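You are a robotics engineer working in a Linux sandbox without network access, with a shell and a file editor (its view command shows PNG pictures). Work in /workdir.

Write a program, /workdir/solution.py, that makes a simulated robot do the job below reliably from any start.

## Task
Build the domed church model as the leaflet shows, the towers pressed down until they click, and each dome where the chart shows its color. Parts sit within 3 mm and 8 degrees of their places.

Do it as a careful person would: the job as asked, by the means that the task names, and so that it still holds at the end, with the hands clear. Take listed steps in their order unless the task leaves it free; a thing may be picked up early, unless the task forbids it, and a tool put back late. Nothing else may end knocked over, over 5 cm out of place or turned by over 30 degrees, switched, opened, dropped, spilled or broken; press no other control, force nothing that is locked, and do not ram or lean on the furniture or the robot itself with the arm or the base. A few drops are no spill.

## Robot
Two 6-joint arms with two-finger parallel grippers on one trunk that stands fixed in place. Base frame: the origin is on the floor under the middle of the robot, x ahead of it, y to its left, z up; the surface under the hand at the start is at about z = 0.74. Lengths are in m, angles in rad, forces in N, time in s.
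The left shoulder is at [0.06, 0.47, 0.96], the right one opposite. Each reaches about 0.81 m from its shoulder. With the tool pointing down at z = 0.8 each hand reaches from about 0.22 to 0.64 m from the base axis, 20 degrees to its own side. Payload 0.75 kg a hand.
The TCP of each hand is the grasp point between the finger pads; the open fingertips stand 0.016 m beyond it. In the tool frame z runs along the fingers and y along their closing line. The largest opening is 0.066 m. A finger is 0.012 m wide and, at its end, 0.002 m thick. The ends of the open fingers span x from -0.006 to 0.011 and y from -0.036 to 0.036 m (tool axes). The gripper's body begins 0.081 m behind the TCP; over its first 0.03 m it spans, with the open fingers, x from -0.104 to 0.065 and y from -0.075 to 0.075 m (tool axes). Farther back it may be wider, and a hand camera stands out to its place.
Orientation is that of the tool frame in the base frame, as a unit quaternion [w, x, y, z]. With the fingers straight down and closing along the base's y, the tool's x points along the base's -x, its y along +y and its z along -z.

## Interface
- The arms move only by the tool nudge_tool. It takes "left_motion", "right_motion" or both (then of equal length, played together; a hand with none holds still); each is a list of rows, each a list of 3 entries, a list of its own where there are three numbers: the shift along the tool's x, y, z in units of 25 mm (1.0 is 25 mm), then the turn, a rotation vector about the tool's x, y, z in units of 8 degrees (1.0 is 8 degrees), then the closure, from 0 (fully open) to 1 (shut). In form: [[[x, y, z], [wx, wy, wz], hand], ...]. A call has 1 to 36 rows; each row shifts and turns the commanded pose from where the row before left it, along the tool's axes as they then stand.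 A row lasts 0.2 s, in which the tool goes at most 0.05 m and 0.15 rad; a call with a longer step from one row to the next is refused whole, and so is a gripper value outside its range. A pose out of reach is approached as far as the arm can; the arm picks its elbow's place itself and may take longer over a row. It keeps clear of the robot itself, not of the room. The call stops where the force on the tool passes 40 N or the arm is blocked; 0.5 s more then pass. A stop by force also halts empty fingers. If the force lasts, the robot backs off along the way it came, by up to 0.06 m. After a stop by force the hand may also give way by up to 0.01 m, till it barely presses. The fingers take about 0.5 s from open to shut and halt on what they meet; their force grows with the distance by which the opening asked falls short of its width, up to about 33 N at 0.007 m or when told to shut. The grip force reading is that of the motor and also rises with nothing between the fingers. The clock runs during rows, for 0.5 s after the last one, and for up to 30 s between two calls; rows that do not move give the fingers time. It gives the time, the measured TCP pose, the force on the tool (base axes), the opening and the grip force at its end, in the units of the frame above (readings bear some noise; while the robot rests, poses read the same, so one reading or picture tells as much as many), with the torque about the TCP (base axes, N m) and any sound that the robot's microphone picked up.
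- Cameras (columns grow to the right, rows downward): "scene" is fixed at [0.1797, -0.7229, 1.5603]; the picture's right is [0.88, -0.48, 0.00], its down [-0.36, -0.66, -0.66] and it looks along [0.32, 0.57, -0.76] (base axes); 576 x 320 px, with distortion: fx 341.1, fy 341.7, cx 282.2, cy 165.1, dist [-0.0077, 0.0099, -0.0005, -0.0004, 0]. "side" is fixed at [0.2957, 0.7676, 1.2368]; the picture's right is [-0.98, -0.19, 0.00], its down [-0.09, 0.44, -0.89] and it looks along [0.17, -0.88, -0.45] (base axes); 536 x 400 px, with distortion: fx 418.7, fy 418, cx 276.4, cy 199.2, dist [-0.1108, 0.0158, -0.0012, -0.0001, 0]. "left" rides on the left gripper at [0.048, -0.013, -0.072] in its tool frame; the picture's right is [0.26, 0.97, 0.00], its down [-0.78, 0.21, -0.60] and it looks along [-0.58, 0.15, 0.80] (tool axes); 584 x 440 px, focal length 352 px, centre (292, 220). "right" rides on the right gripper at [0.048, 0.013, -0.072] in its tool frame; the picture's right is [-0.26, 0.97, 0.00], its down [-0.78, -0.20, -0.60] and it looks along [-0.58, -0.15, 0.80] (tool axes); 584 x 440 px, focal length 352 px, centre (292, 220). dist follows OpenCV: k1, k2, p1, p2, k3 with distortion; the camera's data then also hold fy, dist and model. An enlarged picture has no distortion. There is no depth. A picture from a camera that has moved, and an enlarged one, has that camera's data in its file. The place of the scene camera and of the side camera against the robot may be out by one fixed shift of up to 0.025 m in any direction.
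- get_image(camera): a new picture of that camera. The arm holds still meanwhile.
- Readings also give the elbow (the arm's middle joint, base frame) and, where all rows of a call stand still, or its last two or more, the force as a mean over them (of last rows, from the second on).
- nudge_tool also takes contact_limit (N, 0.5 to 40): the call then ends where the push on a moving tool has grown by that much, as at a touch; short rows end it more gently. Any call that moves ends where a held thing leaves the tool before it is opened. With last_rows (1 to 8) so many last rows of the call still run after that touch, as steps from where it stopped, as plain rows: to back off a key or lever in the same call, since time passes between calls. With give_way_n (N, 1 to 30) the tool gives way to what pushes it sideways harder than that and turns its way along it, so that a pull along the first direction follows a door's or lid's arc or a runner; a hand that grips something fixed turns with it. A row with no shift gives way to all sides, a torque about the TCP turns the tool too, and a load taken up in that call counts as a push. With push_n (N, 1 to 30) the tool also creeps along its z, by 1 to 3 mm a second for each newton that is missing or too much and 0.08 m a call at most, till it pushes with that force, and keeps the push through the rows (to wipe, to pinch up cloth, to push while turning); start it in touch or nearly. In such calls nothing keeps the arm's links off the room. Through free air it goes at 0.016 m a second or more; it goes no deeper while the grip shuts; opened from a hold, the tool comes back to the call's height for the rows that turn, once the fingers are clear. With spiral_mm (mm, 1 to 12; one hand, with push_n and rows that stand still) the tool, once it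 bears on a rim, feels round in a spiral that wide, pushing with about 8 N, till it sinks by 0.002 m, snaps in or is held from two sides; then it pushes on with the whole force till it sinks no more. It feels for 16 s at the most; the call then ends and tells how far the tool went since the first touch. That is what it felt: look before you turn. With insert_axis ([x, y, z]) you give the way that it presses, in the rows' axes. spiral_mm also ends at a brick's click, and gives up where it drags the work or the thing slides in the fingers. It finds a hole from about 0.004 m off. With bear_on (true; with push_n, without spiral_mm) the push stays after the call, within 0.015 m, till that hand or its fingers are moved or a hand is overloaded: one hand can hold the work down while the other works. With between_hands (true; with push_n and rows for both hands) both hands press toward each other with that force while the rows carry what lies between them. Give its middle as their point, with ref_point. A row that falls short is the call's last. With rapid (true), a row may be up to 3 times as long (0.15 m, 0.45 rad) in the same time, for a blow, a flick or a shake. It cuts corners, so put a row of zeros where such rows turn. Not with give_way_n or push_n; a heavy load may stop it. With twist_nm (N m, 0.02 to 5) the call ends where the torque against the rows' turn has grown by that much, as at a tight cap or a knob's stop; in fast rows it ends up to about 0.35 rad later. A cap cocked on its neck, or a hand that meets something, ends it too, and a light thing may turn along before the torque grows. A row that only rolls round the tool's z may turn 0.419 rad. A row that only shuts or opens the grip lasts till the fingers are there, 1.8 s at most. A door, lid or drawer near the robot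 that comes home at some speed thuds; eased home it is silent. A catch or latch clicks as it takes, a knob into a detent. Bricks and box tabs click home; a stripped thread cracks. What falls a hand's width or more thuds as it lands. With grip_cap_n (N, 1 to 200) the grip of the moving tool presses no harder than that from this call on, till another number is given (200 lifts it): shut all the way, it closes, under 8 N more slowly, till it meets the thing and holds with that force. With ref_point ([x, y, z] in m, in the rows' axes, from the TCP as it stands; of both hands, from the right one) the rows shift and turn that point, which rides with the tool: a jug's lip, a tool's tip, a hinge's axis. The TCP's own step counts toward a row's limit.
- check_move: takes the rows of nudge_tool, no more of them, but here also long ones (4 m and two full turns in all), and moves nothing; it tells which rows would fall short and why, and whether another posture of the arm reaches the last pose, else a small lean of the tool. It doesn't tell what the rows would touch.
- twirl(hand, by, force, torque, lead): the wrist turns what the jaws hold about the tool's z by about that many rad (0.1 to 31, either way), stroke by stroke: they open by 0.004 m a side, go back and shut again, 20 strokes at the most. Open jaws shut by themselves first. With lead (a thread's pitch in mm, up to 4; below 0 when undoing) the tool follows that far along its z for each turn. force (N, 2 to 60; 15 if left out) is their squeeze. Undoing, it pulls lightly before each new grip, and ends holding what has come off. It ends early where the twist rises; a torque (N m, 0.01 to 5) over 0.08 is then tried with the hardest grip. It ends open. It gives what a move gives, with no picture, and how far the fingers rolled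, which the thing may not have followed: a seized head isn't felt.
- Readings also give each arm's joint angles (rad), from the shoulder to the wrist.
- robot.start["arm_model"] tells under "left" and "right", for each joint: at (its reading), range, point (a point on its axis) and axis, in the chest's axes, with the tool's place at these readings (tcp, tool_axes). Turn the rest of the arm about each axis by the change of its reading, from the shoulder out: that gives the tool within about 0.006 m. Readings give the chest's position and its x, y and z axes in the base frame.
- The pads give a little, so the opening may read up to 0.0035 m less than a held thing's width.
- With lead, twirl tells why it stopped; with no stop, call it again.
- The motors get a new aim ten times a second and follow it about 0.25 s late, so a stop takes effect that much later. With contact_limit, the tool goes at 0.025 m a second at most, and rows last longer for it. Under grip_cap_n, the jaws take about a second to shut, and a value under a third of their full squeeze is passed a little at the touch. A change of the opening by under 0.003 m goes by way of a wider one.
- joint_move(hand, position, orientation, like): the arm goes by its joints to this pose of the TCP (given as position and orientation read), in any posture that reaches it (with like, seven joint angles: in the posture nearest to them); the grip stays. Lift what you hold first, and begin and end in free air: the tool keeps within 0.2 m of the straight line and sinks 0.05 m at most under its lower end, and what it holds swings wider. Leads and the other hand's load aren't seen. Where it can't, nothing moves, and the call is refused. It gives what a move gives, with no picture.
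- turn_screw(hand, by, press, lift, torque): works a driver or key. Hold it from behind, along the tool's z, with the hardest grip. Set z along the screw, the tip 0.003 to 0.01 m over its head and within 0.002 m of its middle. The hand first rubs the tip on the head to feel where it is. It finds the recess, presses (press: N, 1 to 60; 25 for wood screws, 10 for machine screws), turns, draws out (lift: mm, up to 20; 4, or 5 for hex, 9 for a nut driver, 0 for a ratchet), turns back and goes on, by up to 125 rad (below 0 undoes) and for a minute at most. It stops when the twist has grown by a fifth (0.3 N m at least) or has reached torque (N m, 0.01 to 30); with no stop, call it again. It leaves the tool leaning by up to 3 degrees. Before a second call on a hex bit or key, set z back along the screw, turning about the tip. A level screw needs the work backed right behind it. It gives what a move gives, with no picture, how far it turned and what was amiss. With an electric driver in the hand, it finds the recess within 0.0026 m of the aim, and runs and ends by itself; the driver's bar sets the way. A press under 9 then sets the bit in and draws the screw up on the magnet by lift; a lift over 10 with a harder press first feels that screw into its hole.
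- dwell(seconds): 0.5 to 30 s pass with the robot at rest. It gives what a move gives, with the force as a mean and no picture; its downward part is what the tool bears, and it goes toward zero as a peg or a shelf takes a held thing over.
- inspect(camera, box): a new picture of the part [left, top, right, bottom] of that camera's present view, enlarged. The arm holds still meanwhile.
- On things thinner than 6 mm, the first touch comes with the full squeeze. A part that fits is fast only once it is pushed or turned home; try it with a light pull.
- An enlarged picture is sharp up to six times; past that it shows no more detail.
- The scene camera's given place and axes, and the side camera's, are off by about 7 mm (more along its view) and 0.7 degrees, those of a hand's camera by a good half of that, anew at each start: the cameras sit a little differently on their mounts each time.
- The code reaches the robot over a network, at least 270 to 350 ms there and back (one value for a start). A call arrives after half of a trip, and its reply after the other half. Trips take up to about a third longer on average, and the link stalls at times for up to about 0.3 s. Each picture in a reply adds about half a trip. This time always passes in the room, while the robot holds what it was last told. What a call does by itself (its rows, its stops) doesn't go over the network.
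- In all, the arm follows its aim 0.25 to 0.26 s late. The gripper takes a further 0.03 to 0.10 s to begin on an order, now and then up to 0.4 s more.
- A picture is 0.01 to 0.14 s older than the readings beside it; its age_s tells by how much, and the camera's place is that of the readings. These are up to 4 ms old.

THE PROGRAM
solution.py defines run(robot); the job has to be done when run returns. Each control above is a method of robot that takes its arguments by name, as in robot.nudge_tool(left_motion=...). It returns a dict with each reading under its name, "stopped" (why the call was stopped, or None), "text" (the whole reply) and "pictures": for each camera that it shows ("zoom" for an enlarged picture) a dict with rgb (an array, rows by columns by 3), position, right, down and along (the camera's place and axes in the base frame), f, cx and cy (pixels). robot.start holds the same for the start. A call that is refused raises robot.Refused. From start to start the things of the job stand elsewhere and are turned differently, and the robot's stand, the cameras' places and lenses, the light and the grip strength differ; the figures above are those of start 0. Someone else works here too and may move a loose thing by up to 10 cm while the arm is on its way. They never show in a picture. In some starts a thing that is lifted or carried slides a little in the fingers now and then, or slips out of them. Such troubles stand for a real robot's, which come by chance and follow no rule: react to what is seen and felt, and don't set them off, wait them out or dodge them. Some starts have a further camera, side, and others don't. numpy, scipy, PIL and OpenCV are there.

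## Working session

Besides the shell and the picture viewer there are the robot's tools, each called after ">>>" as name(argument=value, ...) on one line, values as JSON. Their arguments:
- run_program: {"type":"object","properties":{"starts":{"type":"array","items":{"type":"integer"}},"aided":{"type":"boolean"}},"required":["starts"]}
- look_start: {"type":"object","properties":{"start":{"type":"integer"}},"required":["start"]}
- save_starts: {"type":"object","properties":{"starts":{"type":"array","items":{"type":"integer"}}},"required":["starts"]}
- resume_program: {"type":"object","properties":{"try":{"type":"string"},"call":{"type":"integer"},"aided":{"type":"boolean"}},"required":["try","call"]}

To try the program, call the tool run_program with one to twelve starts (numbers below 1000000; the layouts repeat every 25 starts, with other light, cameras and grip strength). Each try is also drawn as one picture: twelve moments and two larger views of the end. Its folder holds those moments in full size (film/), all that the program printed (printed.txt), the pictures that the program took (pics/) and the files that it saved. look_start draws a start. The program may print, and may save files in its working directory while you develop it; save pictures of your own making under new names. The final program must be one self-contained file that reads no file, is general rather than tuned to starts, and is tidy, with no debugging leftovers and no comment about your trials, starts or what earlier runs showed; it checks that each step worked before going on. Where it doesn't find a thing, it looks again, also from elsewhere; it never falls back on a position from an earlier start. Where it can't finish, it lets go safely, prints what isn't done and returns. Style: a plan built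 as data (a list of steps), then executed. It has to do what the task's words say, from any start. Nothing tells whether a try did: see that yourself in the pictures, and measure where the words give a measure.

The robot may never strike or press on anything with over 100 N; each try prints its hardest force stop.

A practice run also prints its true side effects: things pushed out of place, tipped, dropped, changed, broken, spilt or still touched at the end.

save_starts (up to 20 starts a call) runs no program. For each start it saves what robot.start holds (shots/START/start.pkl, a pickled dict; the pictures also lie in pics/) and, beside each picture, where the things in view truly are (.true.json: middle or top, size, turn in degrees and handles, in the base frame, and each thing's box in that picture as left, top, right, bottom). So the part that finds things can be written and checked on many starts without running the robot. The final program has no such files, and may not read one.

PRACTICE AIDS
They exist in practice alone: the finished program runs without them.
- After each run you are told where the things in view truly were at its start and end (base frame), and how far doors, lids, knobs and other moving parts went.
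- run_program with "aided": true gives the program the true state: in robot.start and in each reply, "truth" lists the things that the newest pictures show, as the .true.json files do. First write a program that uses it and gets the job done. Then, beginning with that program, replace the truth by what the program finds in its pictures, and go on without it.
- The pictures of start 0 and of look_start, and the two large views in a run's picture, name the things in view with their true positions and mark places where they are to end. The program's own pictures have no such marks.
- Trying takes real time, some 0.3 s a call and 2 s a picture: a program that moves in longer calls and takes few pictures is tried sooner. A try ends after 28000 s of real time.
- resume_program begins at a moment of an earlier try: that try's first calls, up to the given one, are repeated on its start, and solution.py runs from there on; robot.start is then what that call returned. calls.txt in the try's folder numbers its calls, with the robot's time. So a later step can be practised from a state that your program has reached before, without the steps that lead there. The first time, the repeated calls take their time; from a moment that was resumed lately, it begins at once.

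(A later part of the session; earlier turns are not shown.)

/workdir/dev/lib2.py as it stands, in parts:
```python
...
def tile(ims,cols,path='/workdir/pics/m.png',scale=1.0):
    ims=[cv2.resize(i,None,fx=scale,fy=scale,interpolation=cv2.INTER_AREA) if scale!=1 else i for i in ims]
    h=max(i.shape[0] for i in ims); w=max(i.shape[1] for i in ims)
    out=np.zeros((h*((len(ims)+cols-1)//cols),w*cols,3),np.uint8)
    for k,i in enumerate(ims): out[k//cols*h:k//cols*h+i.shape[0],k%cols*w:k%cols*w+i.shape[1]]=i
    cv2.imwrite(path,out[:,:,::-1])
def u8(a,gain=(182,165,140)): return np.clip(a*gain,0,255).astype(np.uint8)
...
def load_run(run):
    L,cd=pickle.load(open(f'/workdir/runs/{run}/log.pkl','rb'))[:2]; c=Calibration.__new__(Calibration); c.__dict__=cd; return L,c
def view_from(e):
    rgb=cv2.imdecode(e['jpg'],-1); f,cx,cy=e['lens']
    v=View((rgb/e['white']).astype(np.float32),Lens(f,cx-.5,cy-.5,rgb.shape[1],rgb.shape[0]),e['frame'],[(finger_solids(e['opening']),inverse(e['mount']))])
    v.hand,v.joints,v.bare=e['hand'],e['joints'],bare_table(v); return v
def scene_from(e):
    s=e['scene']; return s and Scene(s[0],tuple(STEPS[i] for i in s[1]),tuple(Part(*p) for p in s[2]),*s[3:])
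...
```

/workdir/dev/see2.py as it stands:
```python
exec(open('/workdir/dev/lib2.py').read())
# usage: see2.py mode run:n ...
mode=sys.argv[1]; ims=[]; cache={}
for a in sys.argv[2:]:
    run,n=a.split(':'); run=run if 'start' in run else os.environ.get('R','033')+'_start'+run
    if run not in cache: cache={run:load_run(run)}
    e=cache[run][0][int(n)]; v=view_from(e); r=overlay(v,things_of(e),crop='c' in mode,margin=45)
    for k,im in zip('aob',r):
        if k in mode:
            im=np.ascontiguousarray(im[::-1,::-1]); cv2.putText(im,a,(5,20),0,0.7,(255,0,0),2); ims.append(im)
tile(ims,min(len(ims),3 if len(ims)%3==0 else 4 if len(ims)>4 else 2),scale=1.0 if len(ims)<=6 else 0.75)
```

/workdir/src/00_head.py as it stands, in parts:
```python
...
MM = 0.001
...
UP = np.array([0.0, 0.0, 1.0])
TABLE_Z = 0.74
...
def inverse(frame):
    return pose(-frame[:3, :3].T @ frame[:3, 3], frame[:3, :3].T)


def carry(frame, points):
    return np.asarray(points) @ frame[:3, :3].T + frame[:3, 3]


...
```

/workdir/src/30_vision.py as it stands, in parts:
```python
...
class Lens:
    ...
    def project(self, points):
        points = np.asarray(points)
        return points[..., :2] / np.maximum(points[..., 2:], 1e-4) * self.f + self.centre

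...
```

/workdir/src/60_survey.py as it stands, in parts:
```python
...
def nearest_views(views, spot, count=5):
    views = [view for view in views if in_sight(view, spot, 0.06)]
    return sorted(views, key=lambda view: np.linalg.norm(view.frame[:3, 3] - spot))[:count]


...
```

>>> run_program(starts=[9,20,13,24,10], aided=true)

```text
start 9: the program ran to its end; ended at 1019 s after 415 calls; force stops 0; side effects: church dome red on the floor; picture: runs/036_start9/film.png
truly, at the start (base frame, m): church model base middle [0.573, -0.011, 0.763], turned 177.0 degrees; small dome middle [0.364, -0.324, 0.766], turned -40.0 degrees; small dome middle [0.539, 0.313, 0.766], turned 156.0 degrees; small dome middle [0.638, -0.179, 0.766], turned -170.0 degrees; small dome middle [0.358, 0.053, 0.766], turned 44.0 degrees; large dome middle [0.435, 0.465, 0.77], turned 87.0 degrees; large dome middle [0.358, -0.223, 0.77], turned 37.0 degrees; large dome middle [0.321, 0.147, 0.77], turned -170.0 degrees; large dome middle [0.565, -0.369, 0.77], turned -25.0 degrees; tent spire middle [0.451, -0.27, 0.773], turned -143.0 degrees; top dome middle [0.698, -0.238, 0.763], turned 20.0 degrees; model tree middle [0.4, 0.317, 0.762], turned 160.0 degrees; short tower middle [0.379, 0.377, 0.767], turned 55.0 degrees; short tower middle [0.301, -0.112, 0.767], turned 75.0 degrees; short tower middle [0.694, 0.186, 0.767], turned 39.0 degrees; short tower middle [0.495, -0.173, 0.767], turned -47.0 degrees
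truly, at the end (base frame, m): church model base middle [0.573, -0.011, 0.763], turned 177.0 degrees; small dome middle [0.364, -0.324, 0.766], turned -40.0 degrees; small dome middle [0.539, 0.313, 0.766], turned 156.0 degrees; small dome middle [0.638, -0.179, 0.766], turned -170.0 degrees; small dome middle [0.358, 0.053, 0.766], turned 44.0 degrees; large dome middle [0.868, -0.682, 0.018], turned -89.0 degrees; large dome middle [0.358, -0.223, 0.77], turned 37.0 degrees; large dome middle [0.321, 0.147, 0.77], turned -170.0 degrees; large dome middle [0.565, -0.369, 0.77], turned -25.0 degrees; tent spire middle [0.451, -0.27, 0.773], turned -143.0 degrees; top dome middle [0.308, 0.004, 0.763], turned 55.0 degrees; model tree middle [0.683, 0.074, 0.776], turned -172.0 degrees; short tower middle [0.378, 0.377, 0.767], turned 54.0 degrees; short tower middle [0.199, -0.086, 0.06], turned 32.0 degrees; short tower middle [0.366, -0.056, 0.767], turned 6.0 degrees; short tower middle [0.495, -0.173, 0.767], turned -47.0 degrees
built; 1; pics; 95; real 1157s cpu 61s mem 348; 1018 STOCK #94 base [566. -12.] 176 1 built 18 loose [('red dome', [361.0, 743.0, 759.0], -60)] miss

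start 20: the program ran to its end; ended at 833 s after 347 calls; force stops 0; side effects: none; picture: runs/036_start20/film.png
truly, at the start (base frame, m): church model base middle [0.585, -0.098, 0.763], turned 91.0 degrees; small dome middle [0.439, -0.431, 0.766], turned -109.0 degrees; small dome middle [0.626, 0.249, 0.766], turned -134.0 degrees; small dome middle [0.4, -0.38, 0.766], turned -93.0 degrees; small dome middle [0.351, -0.013, 0.766], turned -17.0 degrees; large dome middle [0.576, 0.071, 0.77], turned -94.0 degrees; large dome middle [0.336, -0.143, 0.77], turned 162.0 degrees; large dome middle [0.425, 0.113, 0.77], turned -65.0 degrees; large dome middle [0.317, -0.442, 0.77], turned -145.0 degrees; tent spire middle [0.41, -0.324, 0.773], turned -77.0 degrees; top dome middle [0.677, -0.284, 0.763], turned -25.0 degrees; model tree middle [0.544, 0.13, 0.762], turned -7.0 degrees; short tower middle [0.401, -0.117, 0.767], turned 55.0 degrees; short tower middle [0.553, -0.366, 0.767], turned 103.0 degrees; short tower middle [0.42, 0.035, 0.767], turned -34.0 degrees; short tower middle [0.58, -0.434, 0.767], turned -53.0 degrees
truly, at the end (base frame, m): church model base middle [0.585, -0.099, 0.763], turned 91.0 degrees; small dome middle [0.439, -0.431, 0.766], turned -109.0 degrees; small dome middle [0.626, 0.249, 0.766], turned -134.0 degrees; small dome middle [0.4, -0.38, 0.766], turned -93.0 degrees; small dome middle [0.348, -0.041, 0.766], turned -86.0 degrees; large dome middle [0.576, 0.071, 0.77], turned -94.0 degrees; large dome middle [0.336, -0.143, 0.77], turned 162.0 degrees; large dome middle [0.425, 0.113, 0.77], turned -65.0 degrees; large dome middle [0.317, -0.442, 0.77], turned -145.0 degrees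; tent spire middle [0.41, -0.324, 0.773], turned -77.0 degrees; top dome middle [0.677, -0.284, 0.763], turned -25.0 degrees; model tree middle [0.544, 0.13, 0.762], turned -7.0 degrees; short tower middle [0.401, -0.117, 0.767], turned 55.0 degrees; short tower middle [0.553, -0.366, 0.767], turned 103.0 degrees; short tower middle [0.42, 0.035, 0.767], turned -34.0 degrees; short tower middle [0.645, -0.01, 0.802], turned -89.0 degrees
built; 1; pics; 66; real 897s cpu 49s mem 309;  833 STOCK #65 base [584. -97.] 91 1 built 19 loose [] missing [] 6 clutter

start 13: the program ran to its end; ended at 909 s after 435 calls; force stops 0; side effects: none; picture: runs/036_start13/film.png
truly, at the start (base frame, m): church model base middle [0.467, -0.06, 0.763], turned -90.0 degrees; small dome middle [0.309, -0.159, 0.766], turned 54.0 degrees; small dome middle [0.297, 0.126, 0.766], turned -16.0 degrees; small dome middle [0.294, -0.093, 0.766], turned 15.0 degrees; small dome middle [0.31, -0.011, 0.766], turned -72.0 degrees; large dome middle [0.621, 0.153, 0.77], turned -120.0 degrees; large dome middle [0.281, -0.263, 0.77], turned -174.0 degrees; large dome middle [0.627, -0.025, 0.77], turned 46.0 degrees; large dome middle [0.36, -0.295, 0.77], turned -153.0 degrees; tent spire middle [0.448, -0.337, 0.773], turned 167.0 degrees; top dome middle [0.628, -0.166, 0.763], turned 6.0 degrees; model tree middle [0.387, 0.105, 0.762], turned 75.0 degrees; short tower middle [0.544, 0.377, 0.767], turned -22.0 degrees; short tower middle [0.603, -0.259, 0.767], turned -65.0 degrees; short tower middle [0.378, 0.21, 0.767], turned 101.0 degrees; short tower middle [0.426, -0.426, 0.767], turned -69.0 degrees
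truly, at the end (base frame, m): church model base middle [0.459, -0.112, 0.763], turned -89.0 degrees; small dome middle [0.309, -0.159, 0.766], turned 54.0 degrees; small dome middle [0.297, 0.126, 0.766], turned -16.0 degrees; small dome middle [0.294, -0.093, 0.766], turned 15.0 degrees; small dome middle [0.31, -0.011, 0.766], turned -72.0 degrees; large dome middle [0.621, 0.153, 0.77], turned -120.0 degrees; large dome middle [0.281, -0.263, 0.77], turned -174.0 degrees; large dome middle [0.296, 0.054, 0.77], turned 90.0 degrees; large dome middle [0.36, -0.295, 0.77], turned -153.0 degrees; tent spire middle [0.296, 0.241, 0.773], turned 180.0 degrees; top dome middle [0.402, 0.037, 0.752], turned 85.0 degrees; model tree middle [0.387, 0.105, 0.762], turned 75.0 degrees; short tower middle [0.544, 0.377, 0.767], turned -22.0 degrees; short tower middle [0.603, -0.259, 0.767], turned -65.0 degrees; short tower middle [0.378, 0.21, 0.767], turned 101.0 degrees; short tower middle [0.426, -0.426, 0.767], turned -69.0 degrees
built; 0; pics; 70; real 977s cpu 43s mem 304;  908 STOCK #69 base [ 463. -115.] -89 0 built 20 loose [] missing [] 4 clutter GONE gold:0.85/4

start 24: the program ran to its end; ended at 1060 s after 433 calls; force stops 0; side effects: none; picture: runs/036_start24/film.png
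truly, at the start (base frame, m): church model base middle [0.517, -0.061, 0.763], turned -90.0 degrees; small dome middle [0.705, -0.142, 0.766], turned 144.0 degrees; small dome middle [0.519, 0.387, 0.766], turned 125.0 degrees; small dome middle [0.47, -0.256, 0.766], turned -31.0 degrees; small dome middle [0.413, -0.226, 0.766], turned -33.0 degrees; large dome middle [0.449, 0.342, 0.77], turned 135.0 degrees; large dome middle [0.317, -0.083, 0.77], turned 76.0 degrees; large dome middle [0.49, 0.177, 0.77], turned 170.0 degrees; large dome middle [0.337, 0.006, 0.77], turned 55.0 degrees; tent spire middle [0.41, -0.291, 0.773], turned -128.0 degrees; top dome middle [0.551, -0.29, 0.763], turned -95.0 degrees; model tree middle [0.403, 0.174, 0.762], turned 174.0 degrees; short tower middle [0.341, 0.079, 0.767], turned 18.0 degrees; short tower middle [0.504, -0.364, 0.767], turned -98.0 degrees; short tower middle [0.665, 0.049, 0.767], turned 2.0 degrees; short tower middle [0.527, -0.47, 0.767], turned -145.0 degrees
truly, at the end (base frame, m): church model base middle [0.517, -0.061, 0.763], turned -90.0 degrees; small dome middle [0.705, -0.142, 0.766], turned 144.0 degrees; small dome middle [0.417, 0.2, 0.766], turned 161.0 degrees; small dome middle [0.47, -0.256, 0.766], turned -31.0 degrees; small dome middle [0.413, -0.226, 0.766], turned -33.0 degrees; large dome middle [0.449, 0.342, 0.77], turned 135.0 degrees; large dome middle [0.317, -0.083, 0.77], turned 76.0 degrees; large dome middle [0.49, 0.177, 0.77], turned 170.0 degrees; large dome middle [0.337, 0.006, 0.77], turned 55.0 degrees; tent spire middle [0.41, -0.291, 0.773], turned -128.0 degrees; top dome middle [0.551, -0.29, 0.763], turned -95.0 degrees; model tree middle [0.299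, -0.123, 0.757], turned -97.0 degrees; short tower middle [0.341, 0.079, 0.767], turned 18.0 degrees; short tower middle [0.504, -0.364, 0.767], turned -98.0 degrees; short tower middle [0.308, -0.21, 0.767], turned -45.0 degrees; short tower middle [0.527, -0.47, 0.767], turned -145.0 degrees
built; 0; pics; 107; real 1085s cpu 62s mem 309;  588 TROUBLE no way #42 scores [0.46, 0.52, 0.47] u [0.10999999940395355] t;  699 TROUBLE no way #58 scores [0.61, 0.54, 0.64] u [0.15000000596046448] t;  822 TROUBLE no way #74 scores [0.61, 0.54, 0.63] u [0.12999999523162842] t; 1059 STOCK #106 base [520. -63.] -90 0 built 20 loose [('tree', [302.0, -125.0, 755.0], 157)] missin

start 10: the program ran to its end; ended at 996 s after 391 calls; force stops 0; side effects: none; picture: runs/036_start10/film.png
truly, at the start (base frame, m): church model base middle [0.517, -0.111, 0.763], turned -90.0 degrees; small dome middle [0.698, -0.275, 0.766], turned 26.0 degrees; small dome middle [0.615, 0.072, 0.766], turned 47.0 degrees; small dome middle [0.489, -0.35, 0.766], turned -106.0 degrees; small dome middle [0.35, 0.099, 0.766], turned -65.0 degrees; large dome middle [0.485, 0.27, 0.77], turned -153.0 degrees; large dome middle [0.353, -0.331, 0.77], turned 128.0 degrees; large dome middle [0.351, 0.025, 0.77], turned 17.0 degrees; large dome middle [0.31, -0.068, 0.77], turned -94.0 degrees; tent spire middle [0.67, -0.11, 0.773], turned -47.0 degrees; top dome middle [0.419, -0.335, 0.763], turned 140.0 degrees; model tree middle [0.487, 0.33, 0.762], turned 161.0 degrees; short tower middle [0.405, 0.218, 0.767], turned -108.0 degrees; short tower middle [0.58, -0.325, 0.767], turned -154.0 degrees; short tower middle [0.407, 0.343, 0.767], turned 139.0 degrees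; short tower middle [0.52, -0.289, 0.767], turned -46.0 degrees
truly, at the end (base frame, m): church model base middle [0.517, -0.111, 0.763], turned -90.0 degrees; small dome middle [0.698, -0.275, 0.766], turned 26.0 degrees; small dome middle [0.43, 0.112, 0.766], turned 26.0 degrees; small dome middle [0.489, -0.35, 0.766], turned -106.0 degrees; small dome middle [0.36, 0.1, 0.766], turned -65.0 degrees; large dome middle [0.485, 0.27, 0.77], turned -153.0 degrees; large dome middle [0.307, -0.056, 0.761], turned 176.0 degrees; large dome middle [0.351, 0.025, 0.77], turned 17.0 degrees; large dome middle [0.323, 0.11, 0.758], turned 26.0 degrees; tent spire middle [0.67, -0.11, 0.773], turned -47.0 degrees; top dome middle [0.419, -0.335, 0.763], turned 140.0 degrees; model tree middle [0.487, 0.33, 0.762], turned 161.0 degrees; short tower middle [0.405, 0.218, 0.767], turned -108.0 degrees; short tower middle [0.58, -0.325, 0.767], turned -154.0 degrees; short tower middle [0.407, 0.343, 0.767], turned 139.0 degrees; short tower middle [0.52, -0.289, 0.767], turned -46.0 degrees
built; 0; pics; 95; real 987s cpu 56s mem 309;  246 TROUBLE the tent spire is not where it was #21 scores [0.38, 0.39, 0.3;  680 TROUBLE the central tower is not where it was #59 scores [0.27, 0.21, ;  995 STOCK #94 base [ 513. -109.] -90 0 built 20 loose [] missing [] 4 clutter pink:0.61/5 cent:0.52
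```

```bash
cd /workdir; for n in 9 20 13; do echo == $n; cut -c1-190 runs/036_start$n/trace.txt; done
```

```text
== 9
  92 STOCK #15 base [566. -12.] 176 0 built 20 loose [] missing [] 6 clutter
  92 PICK short tower  [689. 186.] left TIP lean 30/0 (30/0) cost 2.9
 133   #16 part (-2.2 -0.2 0.9|0.0 -0.4 0.1) s0.52 u0.22
 140   #17 part (0.2 -0.1 0.5|-0.1 -0.2 -0.1) s0.49 u0.22
 148     descend n7 land r-1.0 t0.2 | end r-1.0 t0.2 z-1.4 | free 1.2 F0.4
 152     w5.7
 154 SET DOWN [350. -60.] 
 154     RE-AIM (4.2 -0.5 25.8|-0.8 -2.1 0.1)
 163   #18 load [ 1.2 -0.3 -0.9] tilt [-0.3 -3.1  0.2] s0.40 w5.3
 182     descend n11 land r2.5 t-0.2 | end r2.5 t-0.2 z2.0 | free 1.3 F6.1
 187 PICK gold dome  [ 692. -240.] right TIP lean 25/0 (25/0) cost 2.7
 224   #19 part (-0.4 -0.8 -0.6|0.1 0.3 0.0) s0.55 u0.08
 231   #20 part (0.6 0.2 0.4|-0.1 -0.3 -0.0) s0.46 u0.12
 238     descend n6 land r-1.6 t0.7 | end r-1.6 t0.7 z-0.8 | free 0.9 F0.7
 241     w3.4
 243 SET DOWN [300.   0.] 
 243     RE-AIM (5.4 -0.4 25.2|0.5 -2.4 0.4)
 254   #21 load [-1.3 -0.2  0.2] tilt [-0.4  2.4  0.2] s0.57 w3.4
 278     descend n16 land r-2.4 t-0.2 | end r3.4 t0.4 z0.5 | free 1.9 F6.8
 284 PICK tree  [394. 317.] left  lean 56/-12 (56/-12) cost 8.8
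 312   #22 part (-4.7 6.1 3.3|0.5 -0.8 -0.0) s0.59 u0.10
 322   #23 part (1.7 -3.0 -1.3|0.1 -0.2 -0.0) s0.30 u0.20
 334     descend n10 land r-0.2 t-0.4 | end r-0.2 t-0.4 z1.4 | free 2.6 F1.0
 337     w30.9
 340 MOUNT tree [676.  73. 754.]
 355     w30.6
 355   #24 load [ 2.5 -0.7 -1.8] tilt [  4.2 -13.3  -1. ] s0.33 w30.6
 355   #24 site (0.2 -1.0 -1.4|0.0 0.0 0.3) s0.40 n316
 355     RE-AIM (-5.3 0.9 -28.0|0.6 1.7 -0.2)
 364   #25 load [-0.1 -0.3  0.5] tilt [ 0.3 -0.  -0.2] s0.37 w30.6
 364   #25 site (-0.4 -0.1 0.9|-0.1 0.4 -0.3) s0.52 n900
 391     descend n22 land r0.2 t0.2 | end r-0.3 t1.6 z-7.8 | free 2.4 F8.0
 393     press 4 foot r-1.4 t0.3 z13.6 F[ 7 -3 -2] 
 395     press 4 foot r-4.1 t1.0 z13.9 F[ 2  0 -1] 
 397   #26 site (0.2 0.1 0.2|-0.1 0.2 -0.3) s0.39 n900
 397   #26 mounted s0.40 u0.12 [ 0.1 -1.7  2.7] tilt 2.4
 400 PICK short tower  [ 294. -112.] right  lean -0/0 (-0/0) cost 0.2
 400     RE-AIM (4.2 -3.7 26.4|-1.2 -1.6 0.3)
 422   #27 part (0.0 -1.0 0.7|0.3 -0.6 -0.3) s0.54 u0.21
 428   #28 part (-0.1 0.2 0.3|0.1 -0.1 0.2) s0.41 u0.26
 436     descend n7 land r-0.0 t0.4 | end r-0.0 t0.4 z2.0 | free 1.6 F1.5
 440     w27.8
 459     HEARD thud
 462 PICK red dome  [430. 467.] left  lean 20/0 (20/0) cost 1.0
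 483   #29 part (-0.9 -0.9 0.0|0.3 -0.5 -0.0) s0.32 u0.18
 490   #30 part (-0.8 0.0 1.4|-0.5 -0.0 -0.0) s0.29 u0.30
 497     descend n6 land r-0.2 t-0.4 | end r-0.2 t-0.4 z1.7 | free 1.8 F2.2
 501     w35.1
 540     HEARD thud, thud
 774 STOCK #62 base [566. -13.] 176 1 built 17 loose [] missing ['short tower', 'red dome'] 9 clutter
1018 STOCK #94 base [566. -12.] 176 1 built 18 loose [('red dome', [361.0, 743.0, 759.0], -60)] missing ['short tower'] 9 clutter red :0.57/1
== 20
  87 STOCK #15 base [585. -96.] 91 0 built 20 loose [] missing [] 5 clutter
  87 PICK short tower  [ 582. -433.] right  lean 60/0 (60/0) cost 6.2
 125   #16 part (-1.1 0.1 0.9|0.4 -0.5 -0.1) s0.63 u0.09
 134   #17 part (-0.0 0.3 -0.4|0.0 -0.1 -0.1) s0.41 u0.25
 143     descend n8 land r-0.3 t-0.8 | end r-0.3 t-0.8 z0.8 | free 2.0 F1.6
 147     w27.6
 149 MOUNT short tower [644.  -7. 774.]
 166     w27.6
 166   #18 load [-0.9  0.  -1.2] tilt [ 0.2 -5.8 -0.3] s0.24 w27.6
 166   #18 site (0.6 -1.4 -0.6|-0.2 -0.2 0.2) s0.51 n428
 184   #19 load [ 0.2  0.  -0.1] tilt [ 0.1  0.1 -0.1] s0.34 w27.6
 184   #19 site (0.4 -0.0 1.0|0.1 0.1 -0.1) s0.92 n340
 201     descend n15 land r-1.5 t-0.3 | end r1.3 t0.1 z-9.6 | free 1.0 F5.7
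 203     press 4 foot r2.2 t-0.2 z2.2 F[3 2 8] 
 205     press 4 foot r2.1 t-0.3 z2.2 F[2 3 9] 
 207     press 4 foot r1.0 t-0.1 z1.6 F[ 0  1 12] 
 209     press 4 foot r-0.4 t0.3 z0.3 F[ 2  0 13] snap
 211   #20 site (-0.0 0.3 -0.1|-0.1 -0.0 -0.1) s0.30 n900
 211   #20 mounted s0.30 u0.40 [-0.1 -0.4 -0.4] tilt 1.8
 214 PICK tall tower  [449. 267.] left  lean -0/0 (-0/0) cost 0.0
 240   #21 part (0.1 0.9 0.3|0.1 0.0 0.0) s0.50 u0.26
 245   #22 part (-0.2 0.2 0.3|-0.1 0.1 0.2) s0.36 u0.46
 253     descend n7 land r-1.2 t0.1 | end r-1.2 t0.1 z1.0 | free 1.8 F0.6
 257     w33.0
 291 PICK pink dome  [350. -12.] right  lean -0/0 (-0/0) cost 0.3
 316   #23 part (0.3 0.2 -0.5|0.2 -0.1 -0.0) s0.34 u0.14
 321   #24 part (-0.1 1.4 -1.0|0.6 0.4 0.0) s0.18 u0.30
 330     descend n8 land r1.1 t0.5 | end r1.1 t0.5 z0.9 | free 1.4 F0.5 snap
 334     w26.9
 479 STOCK #40 base [584. -96.] 91 1 built 19 loose [('tall tower', [325.0, 57.0, 757.0], -29), ('pink dome', [319.0, -47.0, 755.0], 62)] missing [] 6 clutter
 479 PICK tall tower LYING [291.  76.] left  lean -9/0 (80/0) cost 0.7
 510   #41 part (0.6 1.3 0.8|-0.1 0.6 0.3) s0.65 u0.12
 515   #42 part (-0.1 0.1 -0.0|-0.2 0.2 -0.0) s0.55 u0.13
 525     descend n9 land r0.5 t0.8 | end r0.5 t0.8 z1.5 | free 1.3 F0.6
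 528     w33.4
 530 SET DOWN [371.  84.] LYING
 536   #43 load [-1.2 -0.2 -1.7] tilt [-0.  -0.3  0.1] s0.41 w33.4
 553     descend n11 land r-2.3 t1.0 | end r0.4 t-0.6 z1.0 | free 0.6 F6.6
 559 PICK pink dome LYING [307. -70.] right  lean -23/0 (55/0) cost 2.8
 589   #44 part (0.1 -3.5 -5.9|-1.5 0.8 0.0) s0.32 u0.33
 594   #45 part (-0.3 -0.0 3.3|0.0 0.0 -0.1) s0.37 u0.38
 601     descend n6 land r-0.6 t-0.2 | end r-0.6 t-0.2 z1.1 | free 2.0 F0.6 snap
 605     w26.9
 607 SET DOWN [347. -40.] 
 619   #46 load [ 2.2  0.  -5. ] tilt [-0.1 -5.5  0.2] s0.33 w26.9
 637     descend n11 land r0.2 t-0.9 | end r0.7 t-0.9 z0.3 | free 2.2 F5.9 snap
 644 PICK tall tower LYING [371.  84.] right  lean 49/0 (-40/0) cost 2.0
 653   #47 part (-0.2 -0.4 0.0|0.1 -0.9 0.0) s0.53 u0.23
 662   #48 part (-0.2 -0.1 -0.3|0.0 0.2 0.1) s0.38 u0.26
 671     descend n8 land r-0.1 t1.0 | end r-0.1 t1.0 z0.7 | free 2.1 F2.7 snap
 675     w33.0
 677 SET DOWN [307. -80.] 
 689   #49 load [ 1.2 -0.   0.3] tilt [0.2 0.5 0.2] s0.40 w33.0
 702     descend n8 land r0.2 t0.9 | end r0.6 t0.8 z1.2 | free 1.0 F4.7 snap
 833 STOCK #65 base [584. -97.] 91 1 built 19 loose [] missing [] 6 clutter
== 13
  91 STOCK #15 base [471. -62.] -90 0 built 20 loose [] missing [] 4 clutter
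  91 PICK blue dome  [632. -27.] right TIP lean 45/0 (45/0) cost 3.4
 122   #16 part (3.2 2.1 -6.7|-0.0 0.4 0.0) s0.33 u0.17
 131   #17 part (-0.6 -1.9 0.9|-0.3 0.1 0.0) s0.26 u0.17
 143     descend n10 land r0.6 t-0.5 | end r0.6 t-0.5 z0.7 | free 1.5 F0.9
 146     w1.4
 148 SET DOWN [300.  50.] 
 159   #18 load [ 2.4 -0.3 -8. ] tilt [-0.2  2.7  0.2] s0.22 w1.1
 192     descend n22 land r1.1 t-0.3 | end r1.2 t0.9 z-0.7 | free 2.4 F6.4
 198 PICK tent spire  [ 452. -340.] right TIP lean 40/0 (40/0) cost 3.3
 216   #19 part (-2.2 1.4 -0.2|0.1 -0.2 0.9) s0.70 u0.05
 224   #20 part (-0.6 -0.9 0.4|-0.2 0.0 0.4) s0.56 u0.10
 234     descend n8 land r-1.2 t0.7 | end r-1.2 t0.7 z0.7 | free 1.6 F1.9
 237     w4.1
 282 PICK gold dome  [ 634. -168.] right TIP lean 40/0 (40/0) cost 3.4
 293   #21 part (-2.1 -0.3 -0.3|-0.2 -0.5 -0.0) s0.54 u0.08
 300   #22 part (-0.8 -0.1 0.5|0.1 -0.0 0.0) s0.51 u0.06
 313     descend n11 land r-0.7 t-0.0 | end r-0.7 t-0.0 z0.0 | free 1.7 F0.9
 316     w3.4
 477 STOCK #38 base [ 463. -114.] -89 0 built 20 loose [('tent spire', [276.0, 164.0, 751.0], -76)] missing [] 4 clutter
 477 PICK tent spire LYING [267. 197.] left  lean -17/0 (80/0) cost 1.8
 504   #39 part (-0.6 -1.3 0.4|3.7 1.1 0.0) s0.53 u0.19
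 510   #40 part (0.1 0.5 1.1|0.3 0.1 0.1) s0.47 u0.31
 520     descend n9 land r0.5 t0.3 | end r0.5 t0.3 z1.3 | free 1.6 F1.0
 523     w28.0
 526 SET DOWN [520.  70.] LYING
 535   #41 load [-1.5 -0.  -1.8] tilt [-0.1 -1.7  0.4] s0.35 w28.0
 552     descend n11 land r-0.8 t0.1 | end r3.7 t0.1 z-0.4 | free 1.4 F6.8
 558 PICK tent spire LYING [523.  67.] left  lean -18/0 (80/0) cost 2.7
 564   #42 part (-0.2 -0.3 0.5|0.6 -2.9 0.2) s0.55 u0.09
 570   #43 part (0.1 0.1 0.1|-0.4 0.1 -0.1) s0.49 u0.14
 581     descend n10 land r0.2 t-0.1 | end r0.2 t-0.1 z0.1 | free 1.6 F1.0
 585     w27.8
 587 SET DOWN [520.  70.] LYING
 592   #44 load [-0.  -0.  -1.4] tilt [-0.   0.3  0.2] s0.38 w27.8
 610     descend n12 land r-1.0 t0.2 | end r4.0 t0.0 z-0.2 | free 1.6 F8.9
 615 PICK tent spire LYING [523.  67.] left  lean -17/-0 (80/0) cost 2.7
 622   #45 part (-1.3 0.3 0.3|0.4 -3.2 0.3) s0.56 u0.09
 627   #46 part (0.0 0.0 0.8|-0.1 0.1 -0.0) s0.50 u0.14
 633     descend n5 land r-2.0 t-0.1 | end r-2.0 t-0.1 z0.7 | free 1.8 F1.7
 637   #47 part (0.0 -0.3 -0.4|-0.4 0.0 -0.1) s0.50 u0.12
 647     descend n9 land r1.1 t-0.7 | end r1.1 t-0.7 z1.0 | free 1.4 F1.4
 651     w27.9
 653 SET DOWN [520.  70.] LYING
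 658   #48 load [ 0.3 -0.  -1.1] tilt [-0.2 -0.2  1.1] s0.39 w27.9
 674     descend n10 land r0.7 t0.6 | end r0.7 t0.5 z0.0 | free 1.5 F5.1
 679 PICK tent spire LYING [521.  70.] left  lean 58/-0 (-40/0) cost 5.2
 695   #49 part (0.6 -0.6 0.9|-0.0 -1.6 -0.1) s0.78 u0.06
 702   #50 part (-0.5 -0.3 0.4|0.1 -0.5 -0.4) s0.54 u0.34
 730     descend n23 land r1.2 t0.3 | end r1.2 t0.3 z2.1 | free 5.2 F10.8
 735   #51 part (-0.1 0.1 0.1|-0.0 -0.0 0.0) s0.56 u0.31
 745     descend n9 land r-2.4 t0.9 | end r-2.4 t0.9 z-0.7 | free 1.9 F1.3
 750   #52 part (0.3 0.0 0.1|0.0 -0.0 0.0) s0.57 u0.28
 760     descend n9 land r-0.6 t0.2 | end r-0.6 t0.2 z0.4 | free 2.4 F1.0
 764     w28.3
 766 SET DOWN [300. 240.] 
 778   #53 load [-0.   0.  -0.2] tilt [0.1 0.4 0.1] s0.33 w28.3
 800     descend n14 land r0.8 t0.2 | end r0.5 t0.4 z-0.1 | free 1.2 F5.4
 908 STOCK #69 base [ 463. -115.] -89 0 built 20 loose [] missing [] 4 clutter GONE gold:0.85/4
```

```bash
cd /workdir; for n in 24 10; do echo == $n; grep -v "^Setback" runs/036_start$n/trace.txt | cut -c1-190; done
```

```text
== 24
  89 STOCK #15 base [521. -63.] -90 0 built 20 loose [] missing [] 4 clutter
  89 PICK short tower  [671.  46.] left TIP lean 55/0 (55/0) cost 4.4
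 133   #16 part (-2.2 0.2 0.5|-0.1 -0.3 -0.5) s0.60 u0.23
 144   #17 part (0.9 -0.2 -0.1|-0.2 -0.3 -0.3) s0.41 u0.23
 154     descend n9 land r-0.6 t1.3 | end r-0.6 t1.3 z-1.7 | free 2.2 F1.5
 158   #18 part (0.5 -0.2 0.2|0.1 -0.2 0.2) s0.41 u0.20
 172     descend n11 land r-0.7 t0.8 | end r-0.7 t0.8 z-0.4 | free 2.7 F2.1
 175     w5.6
 177 SET DOWN [ 311. -210.] 
 180     RE-AIM (0.5 -1.1 25.7|-1.4 -2.1 -0.0)
 190   #19 load [ 1.1 -0.3 -0.4] tilt [-0.  -1.5  0.1] s0.47 w5.6
 236     descend n14 land r0.5 t-0.5 | end r1.9 t-0.9 z0.9 | free 0.9 F4.8
 242 PICK tree  [408. 172.] left  lean 35/0 (35/0) cost 1.9
 259   #20 part (0.3 1.2 2.5|0.2 -0.5 0.0) s0.44 u0.08
 265   #21 part (0.5 0.2 0.1|-0.1 -0.4 -0.0) s0.32 u0.09
 273     descend n7 land r-0.7 t-0.3 | end r-0.7 t-0.3 z0.8 | free 2.0 F1.5
 276     w30.5
 312 PICK teal dome  [525. 384.] left  lean -0/0 (-0/0) cost 0.3
 331   #22 part (0.3 0.4 -1.5|-0.3 -0.1 -0.0) s0.49 u0.08
 336   #23 part (-0.6 0.2 1.5|0.1 -0.1 0.0) s0.34 u0.09
 345     descend n8 land r-0.2 t-0.1 | end r-0.2 t-0.1 z-0.3 | free 1.2 F0.6
 348     w27.0
 482 STOCK #39 base [520. -63.] -90 0 built 20 loose [('teal dome', [410.0, 103.0, 755.0], -21), ('tree', [302.0, -125.0, 755.0], 157)] missing [] 4 clutter
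 482 PICK teal dome LYING [387. 112.] left  lean -23/0 (55/0) cost 2.9
 516   #40 part (-0.4 0.8 -1.5|-0.9 -3.2 -1.5) s0.46 u0.10
 521   #41 part (-0.6 -0.0 2.1|0.4 0.8 -0.3) s0.52 u0.11
 529     descend n7 land r-1.1 t0.3 | end r-1.1 t0.3 z1.1 | free 1.2 F1.0
 532     w27.4
 534 SET DOWN [421. 200.] 
 549   #42 load [ 0.5 -0.2 -1. ] tilt [ 0.3 -1.4 -0.4] s0.47 w27.4
 580     descend n20 land r-0.1 t0.8 | end r1.4 t-0.4 z0.5 | free 1.8 F5.4
 588 TROUBLE no way #42 scores [0.46, 0.52, 0.47] u [0.10999999940395355] tool [418. 207. 823.] w42.0
 699 STOCK #58 base [520. -63.] -90 0 built 20 loose [('tree', [302.0, -125.0, 755.0], 157)] missing [] 5 clutter
 699 TROUBLE no way #58 scores [0.61, 0.54, 0.64] u [0.15000000596046448] tool [ 300.  -48. 1050.] w66.0
 822 STOCK #74 base [520. -63.] -90 0 built 20 loose [('tree', [302.0, -125.0, 755.0], 157)] missing [] 4 clutter
 822 TROUBLE no way #74 scores [0.61, 0.54, 0.63] u [0.12999999523162842] tool [ 299.  -51. 1052.] w66.0
 943 STOCK #90 base [520. -63.] -90 0 built 20 loose [('tree', [302.0, -125.0, 755.0], 157)] missing [] 5 clutter
1059 STOCK #106 base [520. -63.] -90 0 built 20 loose [('tree', [302.0, -125.0, 755.0], 157)] missing [] 4 clutter
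== 10
  91 STOCK #15 base [ 514. -109.] -90 0 built 20 loose [] missing [] 5 clutter
  91 PICK teal dome  [612.  74.] left TIP lean 30/0 (30/0) cost 3.0
 137   #16 part (-0.7 2.9 0.4|-0.5 -0.3 0.0) s0.45 u0.10
 144   #17 part (-0.2 0.1 0.3|-0.3 -0.6 0.0) s0.29 u0.13
 154     descend n9 land r0.2 t-1.3 | end r0.2 t-1.3 z0.3 | free 1.3 F1.2
 158     w3.9
 160 SET DOWN [423. 120.] 
 162     RE-AIM (2.0 0.8 26.2|-1.1 -2.1 -0.1)
 170   #18 load [-1.4 -0.5 -1.3] tilt [ 0.1  0.9 -0.1] s0.51 w3.5
 193     descend n14 land r1.4 t-0.3 | end r1.4 t-0.3 z1.4 | free 2.0 F7.0
 199 PICK tent spire  [ 669. -108.] right TIP lean 40/0 (40/0) cost 3.0
 225   #19 part (-0.9 0.7 0.1|0.5 -0.3 0.3) s0.70 u0.06
 233   #20 part (-0.6 -0.2 0.5|-0.3 -0.3 0.9) s0.47 u0.22
 242     descend n8 land r-0.3 t0.4 | end r-0.3 t0.4 z-2.6 | free 1.6 F2.0
 244     RE-AIM (5.6 -0.6 25.0|0.7 -2.0 -0.1)
 246 TROUBLE the tent spire is not where it was #21 scores [0.38, 0.39, 0.39] u [0.9599999785423279] tool [ 662. -111.  845.] w43.0
 376 STOCK #37 base [ 513. -109.] -90 0 built 20 loose [] missing [] 4 clutter
 376 PICK central tower  [631. 169.] left  lean 30/0 (30/0) cost 1.0
 400   #38 part (-1.8 2.4 -0.5|-0.0 -0.3 0.3) s0.58 u0.17
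 407   #39 part (-0.3 0.3 0.1|0.1 0.1 -0.3) s0.41 u0.32
 416     descend n7 land r0.3 t0.2 | end r0.3 t0.2 z0.9 | free 2.1 F1.0
 419     w40.3
 419     RE-AIM (-5.3 4.3 -26.5|1.3 1.7 0.2)
 421     RE-AIM (6.0 -4.3 28.2|-1.4 -2.2 0.1)
 451 PICK green dome  [ 349. -329.] right  lean -0/0 (-0/0) cost 0.1
 472   #40 part (-1.0 -0.3 0.5|-0.1 0.0 0.0) s0.30 u0.17
 479   #41 part (0.2 -0.0 1.0|0.1 -0.9 0.0) s0.24 u0.27
 487     descend n7 land r-0.1 t0.2 | end r-0.1 t0.2 z2.0 | free 1.7 F1.6
 490     w34.5
 642 STOCK #57 base [ 513. -109.] -90 0 built 20 loose [('central tower', [302.0, -146.0, 760.0], -101)] missing [] 4 clutter pink:0.60/5 GONE oran:0.94/5
 642 PICK central tower LYING [ 311. -100.] right  lean 44/0 (-45/0) cost 1.7
 671   #58 part (-1.4 -1.6 0.3|0.5 -0.4 -0.0) s0.21 u0.57
 680 TROUBLE the central tower is not where it was #59 scores [0.27, 0.21, 0.16] u [0.75] tool [ 296. -169.  787.] w54.4
 806 STOCK #75 base [ 513. -109.] -90 0 built 20 loose [('central tower', [302.0, -146.0, 760.0], -101)] missing [] 6 clutter pink:0.59/5 cent:0.49/5
 806 PICK central tower LYING [ 311. -100.] right  lean -39/0 (50/0) cost 2.4
 821   #76 part (-0.1 -2.2 0.2|-1.6 1.0 0.3) s0.37 u0.23
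 827   #77 part (0.5 0.7 2.7|3.1 -2.1 -0.6) s0.37 u0.26
 840     descend n11 land r0.9 t-0.9 | end r0.9 t-0.9 z2.1 | free 1.4 F0.5
 844     w40.2
 847 SET DOWN [ 343. -200.] 
 860   #78 load [1.4 0.1 0.4] tilt [ 0.1  0.9 -0.1] s0.24 w40.2
 869     descend n1 land r6.2 t-3.0 | end r6.2 t-3.0 z18.5 | free 11.5 F11.5
 995 STOCK #94 base [ 513. -109.] -90 0 built 20 loose [] missing [] 4 clutter pink:0.61/5 cent:0.52/4
```

```bash
cd /workdir; R=036 python dev/see2.py o 13:16 13:17 13:18 13:19 13:21 13:22
```

```text
(no output)
```

View /workdir/pics/m.png

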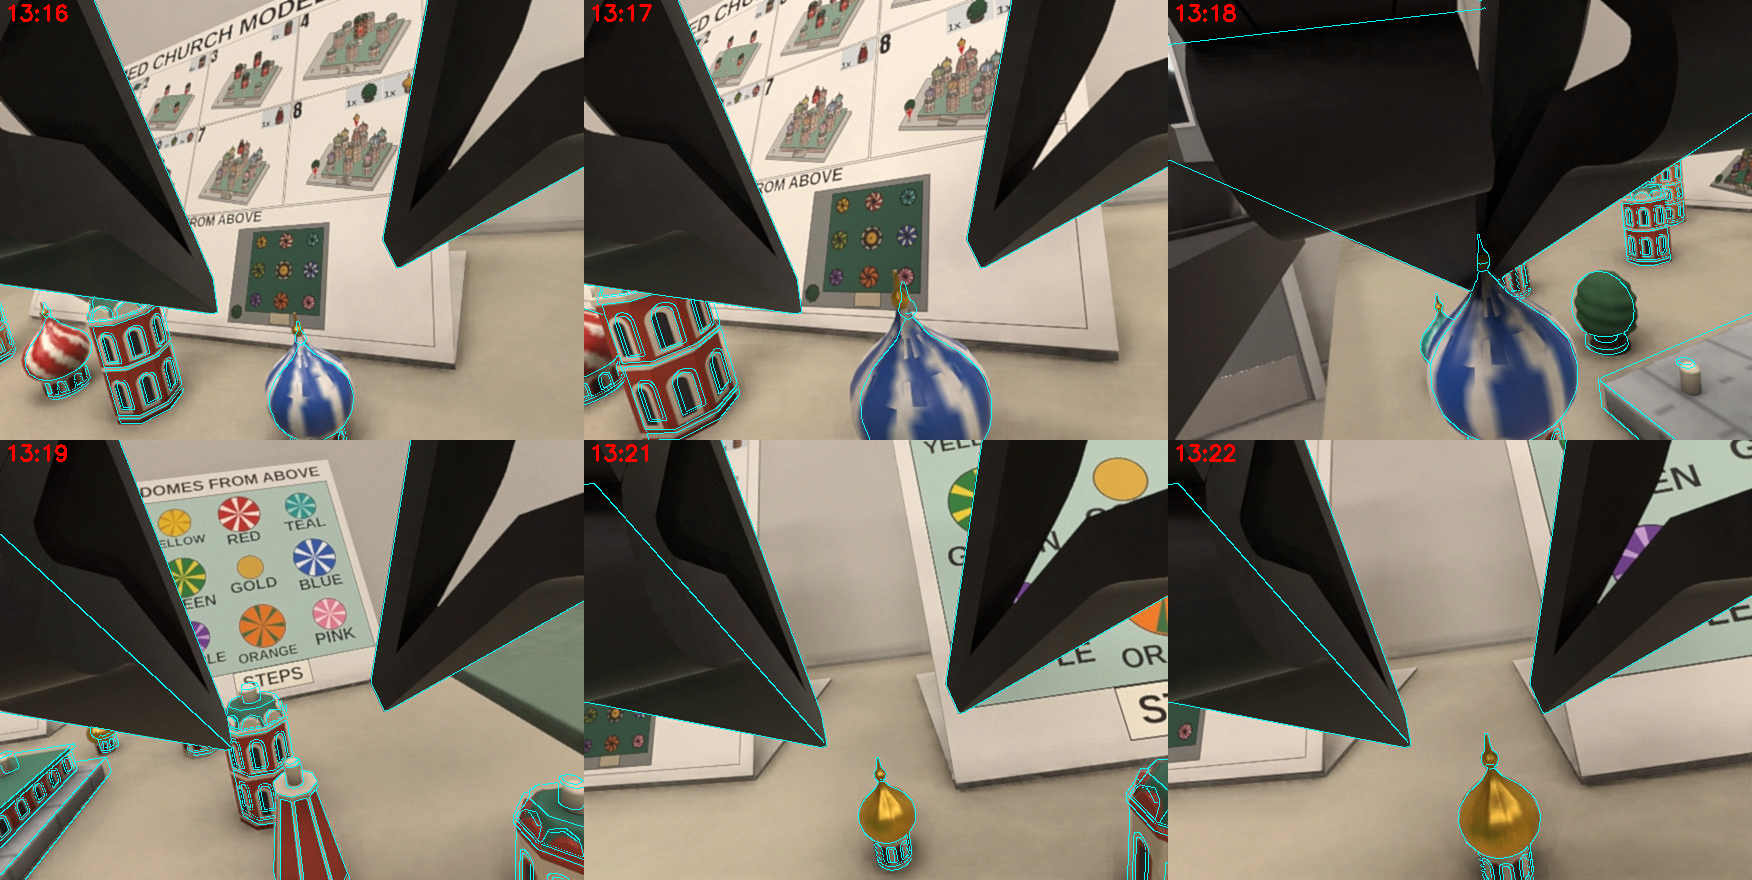

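View /workdir/runs/036_start13/film.png

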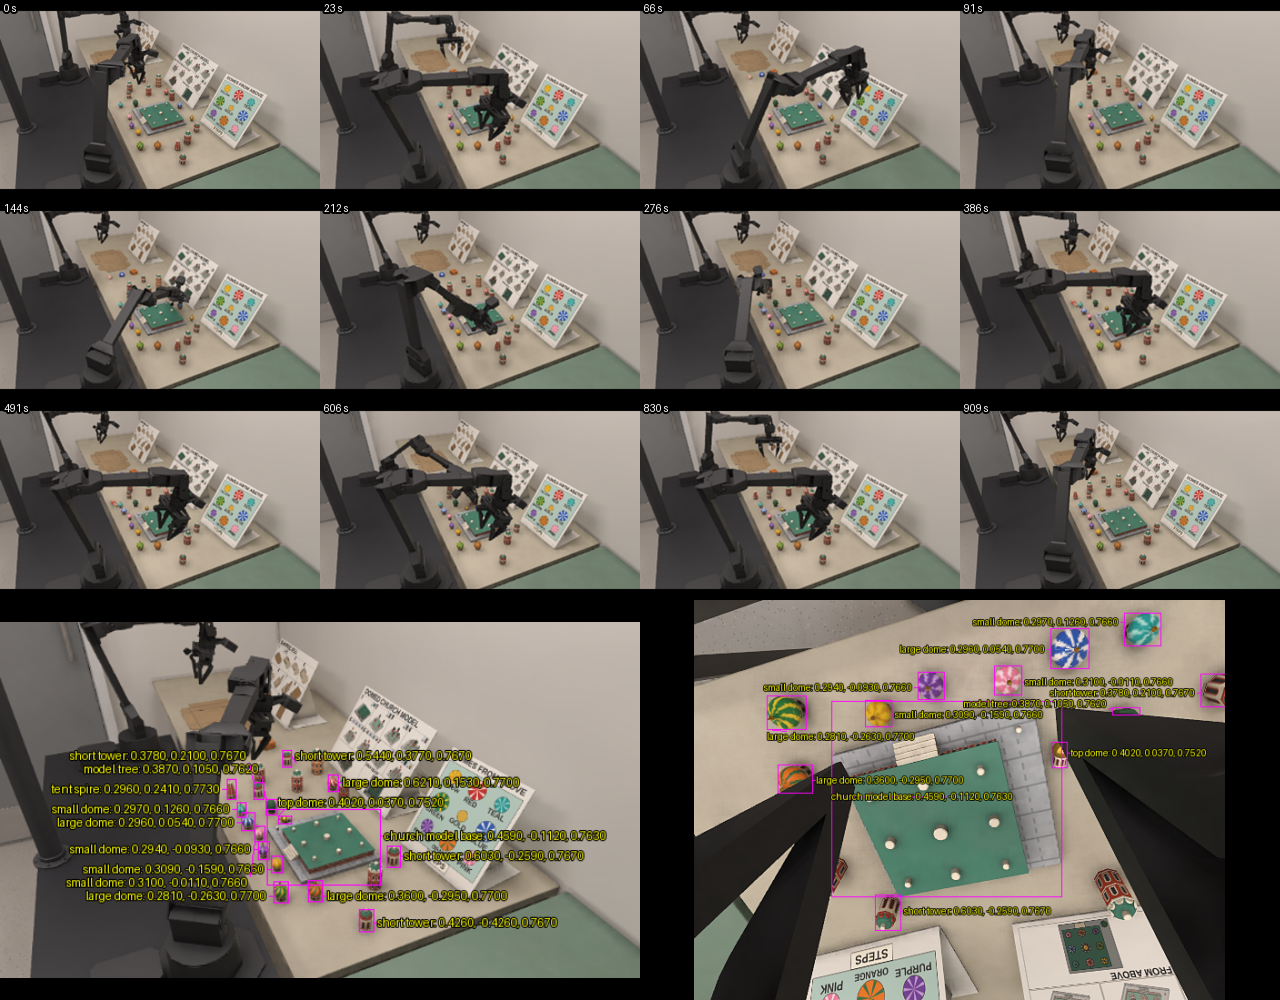

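```bash
cd /workdir; python - <<'EOF'
exec(open('/workdir/dev/lib2.py').read())
L,c=load_run('036_start13')
for e in L[14:28]:
    t=[x for x in (e.get('truth') or []) if 'base' in x['name']]
    print(e['n'],round(e['t']),t and np.round(t[0]['centre'],3))
EOF
awk '$2>270 && $2<375' runs/036_start13/calls.txt | cut -c1-140 | head -8; sed -n 1,3p runs/036_start13/calls.txt
```

```text
14 85 [ 0.467 -0.06   0.763]
15 91 [ 0.467 -0.06   0.763]
16 122 [ 0.467 -0.06   0.763]
17 131 [ 0.467 -0.06   0.763]
18 159 [ 0.467 -0.06   0.763]
19 216 [ 0.467 -0.06   0.763]
20 224 [ 0.467 -0.06   0.763]
21 293 [ 0.459 -0.112  0.763]
22 300 [ 0.459 -0.112  0.763]
23 380 [ 0.459 -0.112  0.763]
24 388 [ 0.459 -0.112  0.763]
25 392 [ 0.459 -0.112  0.763]
26 398 [ 0.459 -0.112  0.763]
27 405 [ 0.459 -0.112  0.763]
107 276.2 s nudge_tool
108 277.4 s nudge_tool
109 279.3 s nudge_tool
110 282.1 s nudge_tool
111 284.1 s nudge_tool
112 291.2 s nudge_tool
113 292.9 s nudge_tool
114 293.2 s get_image
1 7.3 s nudge_tool
2 12.2 s nudge_tool
3 12.5 s get_image
```

```bash
cd /workdir; cat > dev/t_ly.py <<'EOF'
exec(open('/workdir/dev/lib2.py').read())
CASES=[('036_start13',23,'gold dome',(402,37)),('036_start10',42,'green dome',(307,-56)),('036_start10',42,'orange dome',(323,110)),('036_start20',25,'pink dome',(319,-47)),('036_start24',24,'teal dome',(410,103)),('036_start24',24,'tree',(299,-123)),
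 ('036_start13',23,'tent spire',(276,164)),('036_start10',42,'central tower',(302,-146)),('036_start20',25,'tall tower',(325,57))]
_C={}
def views_of(run,n):
    if (run,n) not in _C: L,c=load_run(run); _C[run,n]=[view_from(e) for e in L[n:n+16]],scene_from(L[n+15])
    return _C[run,n]
if __name__=='__main__':
    ims=[]
    for run,n,name,xy in CASES[:6]:
        V,sc=views_of(run,n); spot=np.r_[np.array(xy)*MM,TABLE_Z]
        for v in (nearest_views(V,spot)+[None]*5)[:5]:
            if v is None: ims.append(np.zeros((200,200,3),np.uint8)); continue
            p=carry(inverse(v.frame),spot+UP*.015); c=v.lens.project(p); k=200/(0.11*v.lens.f/p[2])
            ims.append(u8(cv2.warpAffine(v.colour,np.array([[k,0,100-k*c[0]],[0,k,100-k*c[1]]]),(200,200),flags=cv2.INTER_CUBIC)))
    tile(ims,10)
EOF
python dev/t_ly.py
```

```text
(no output)
```

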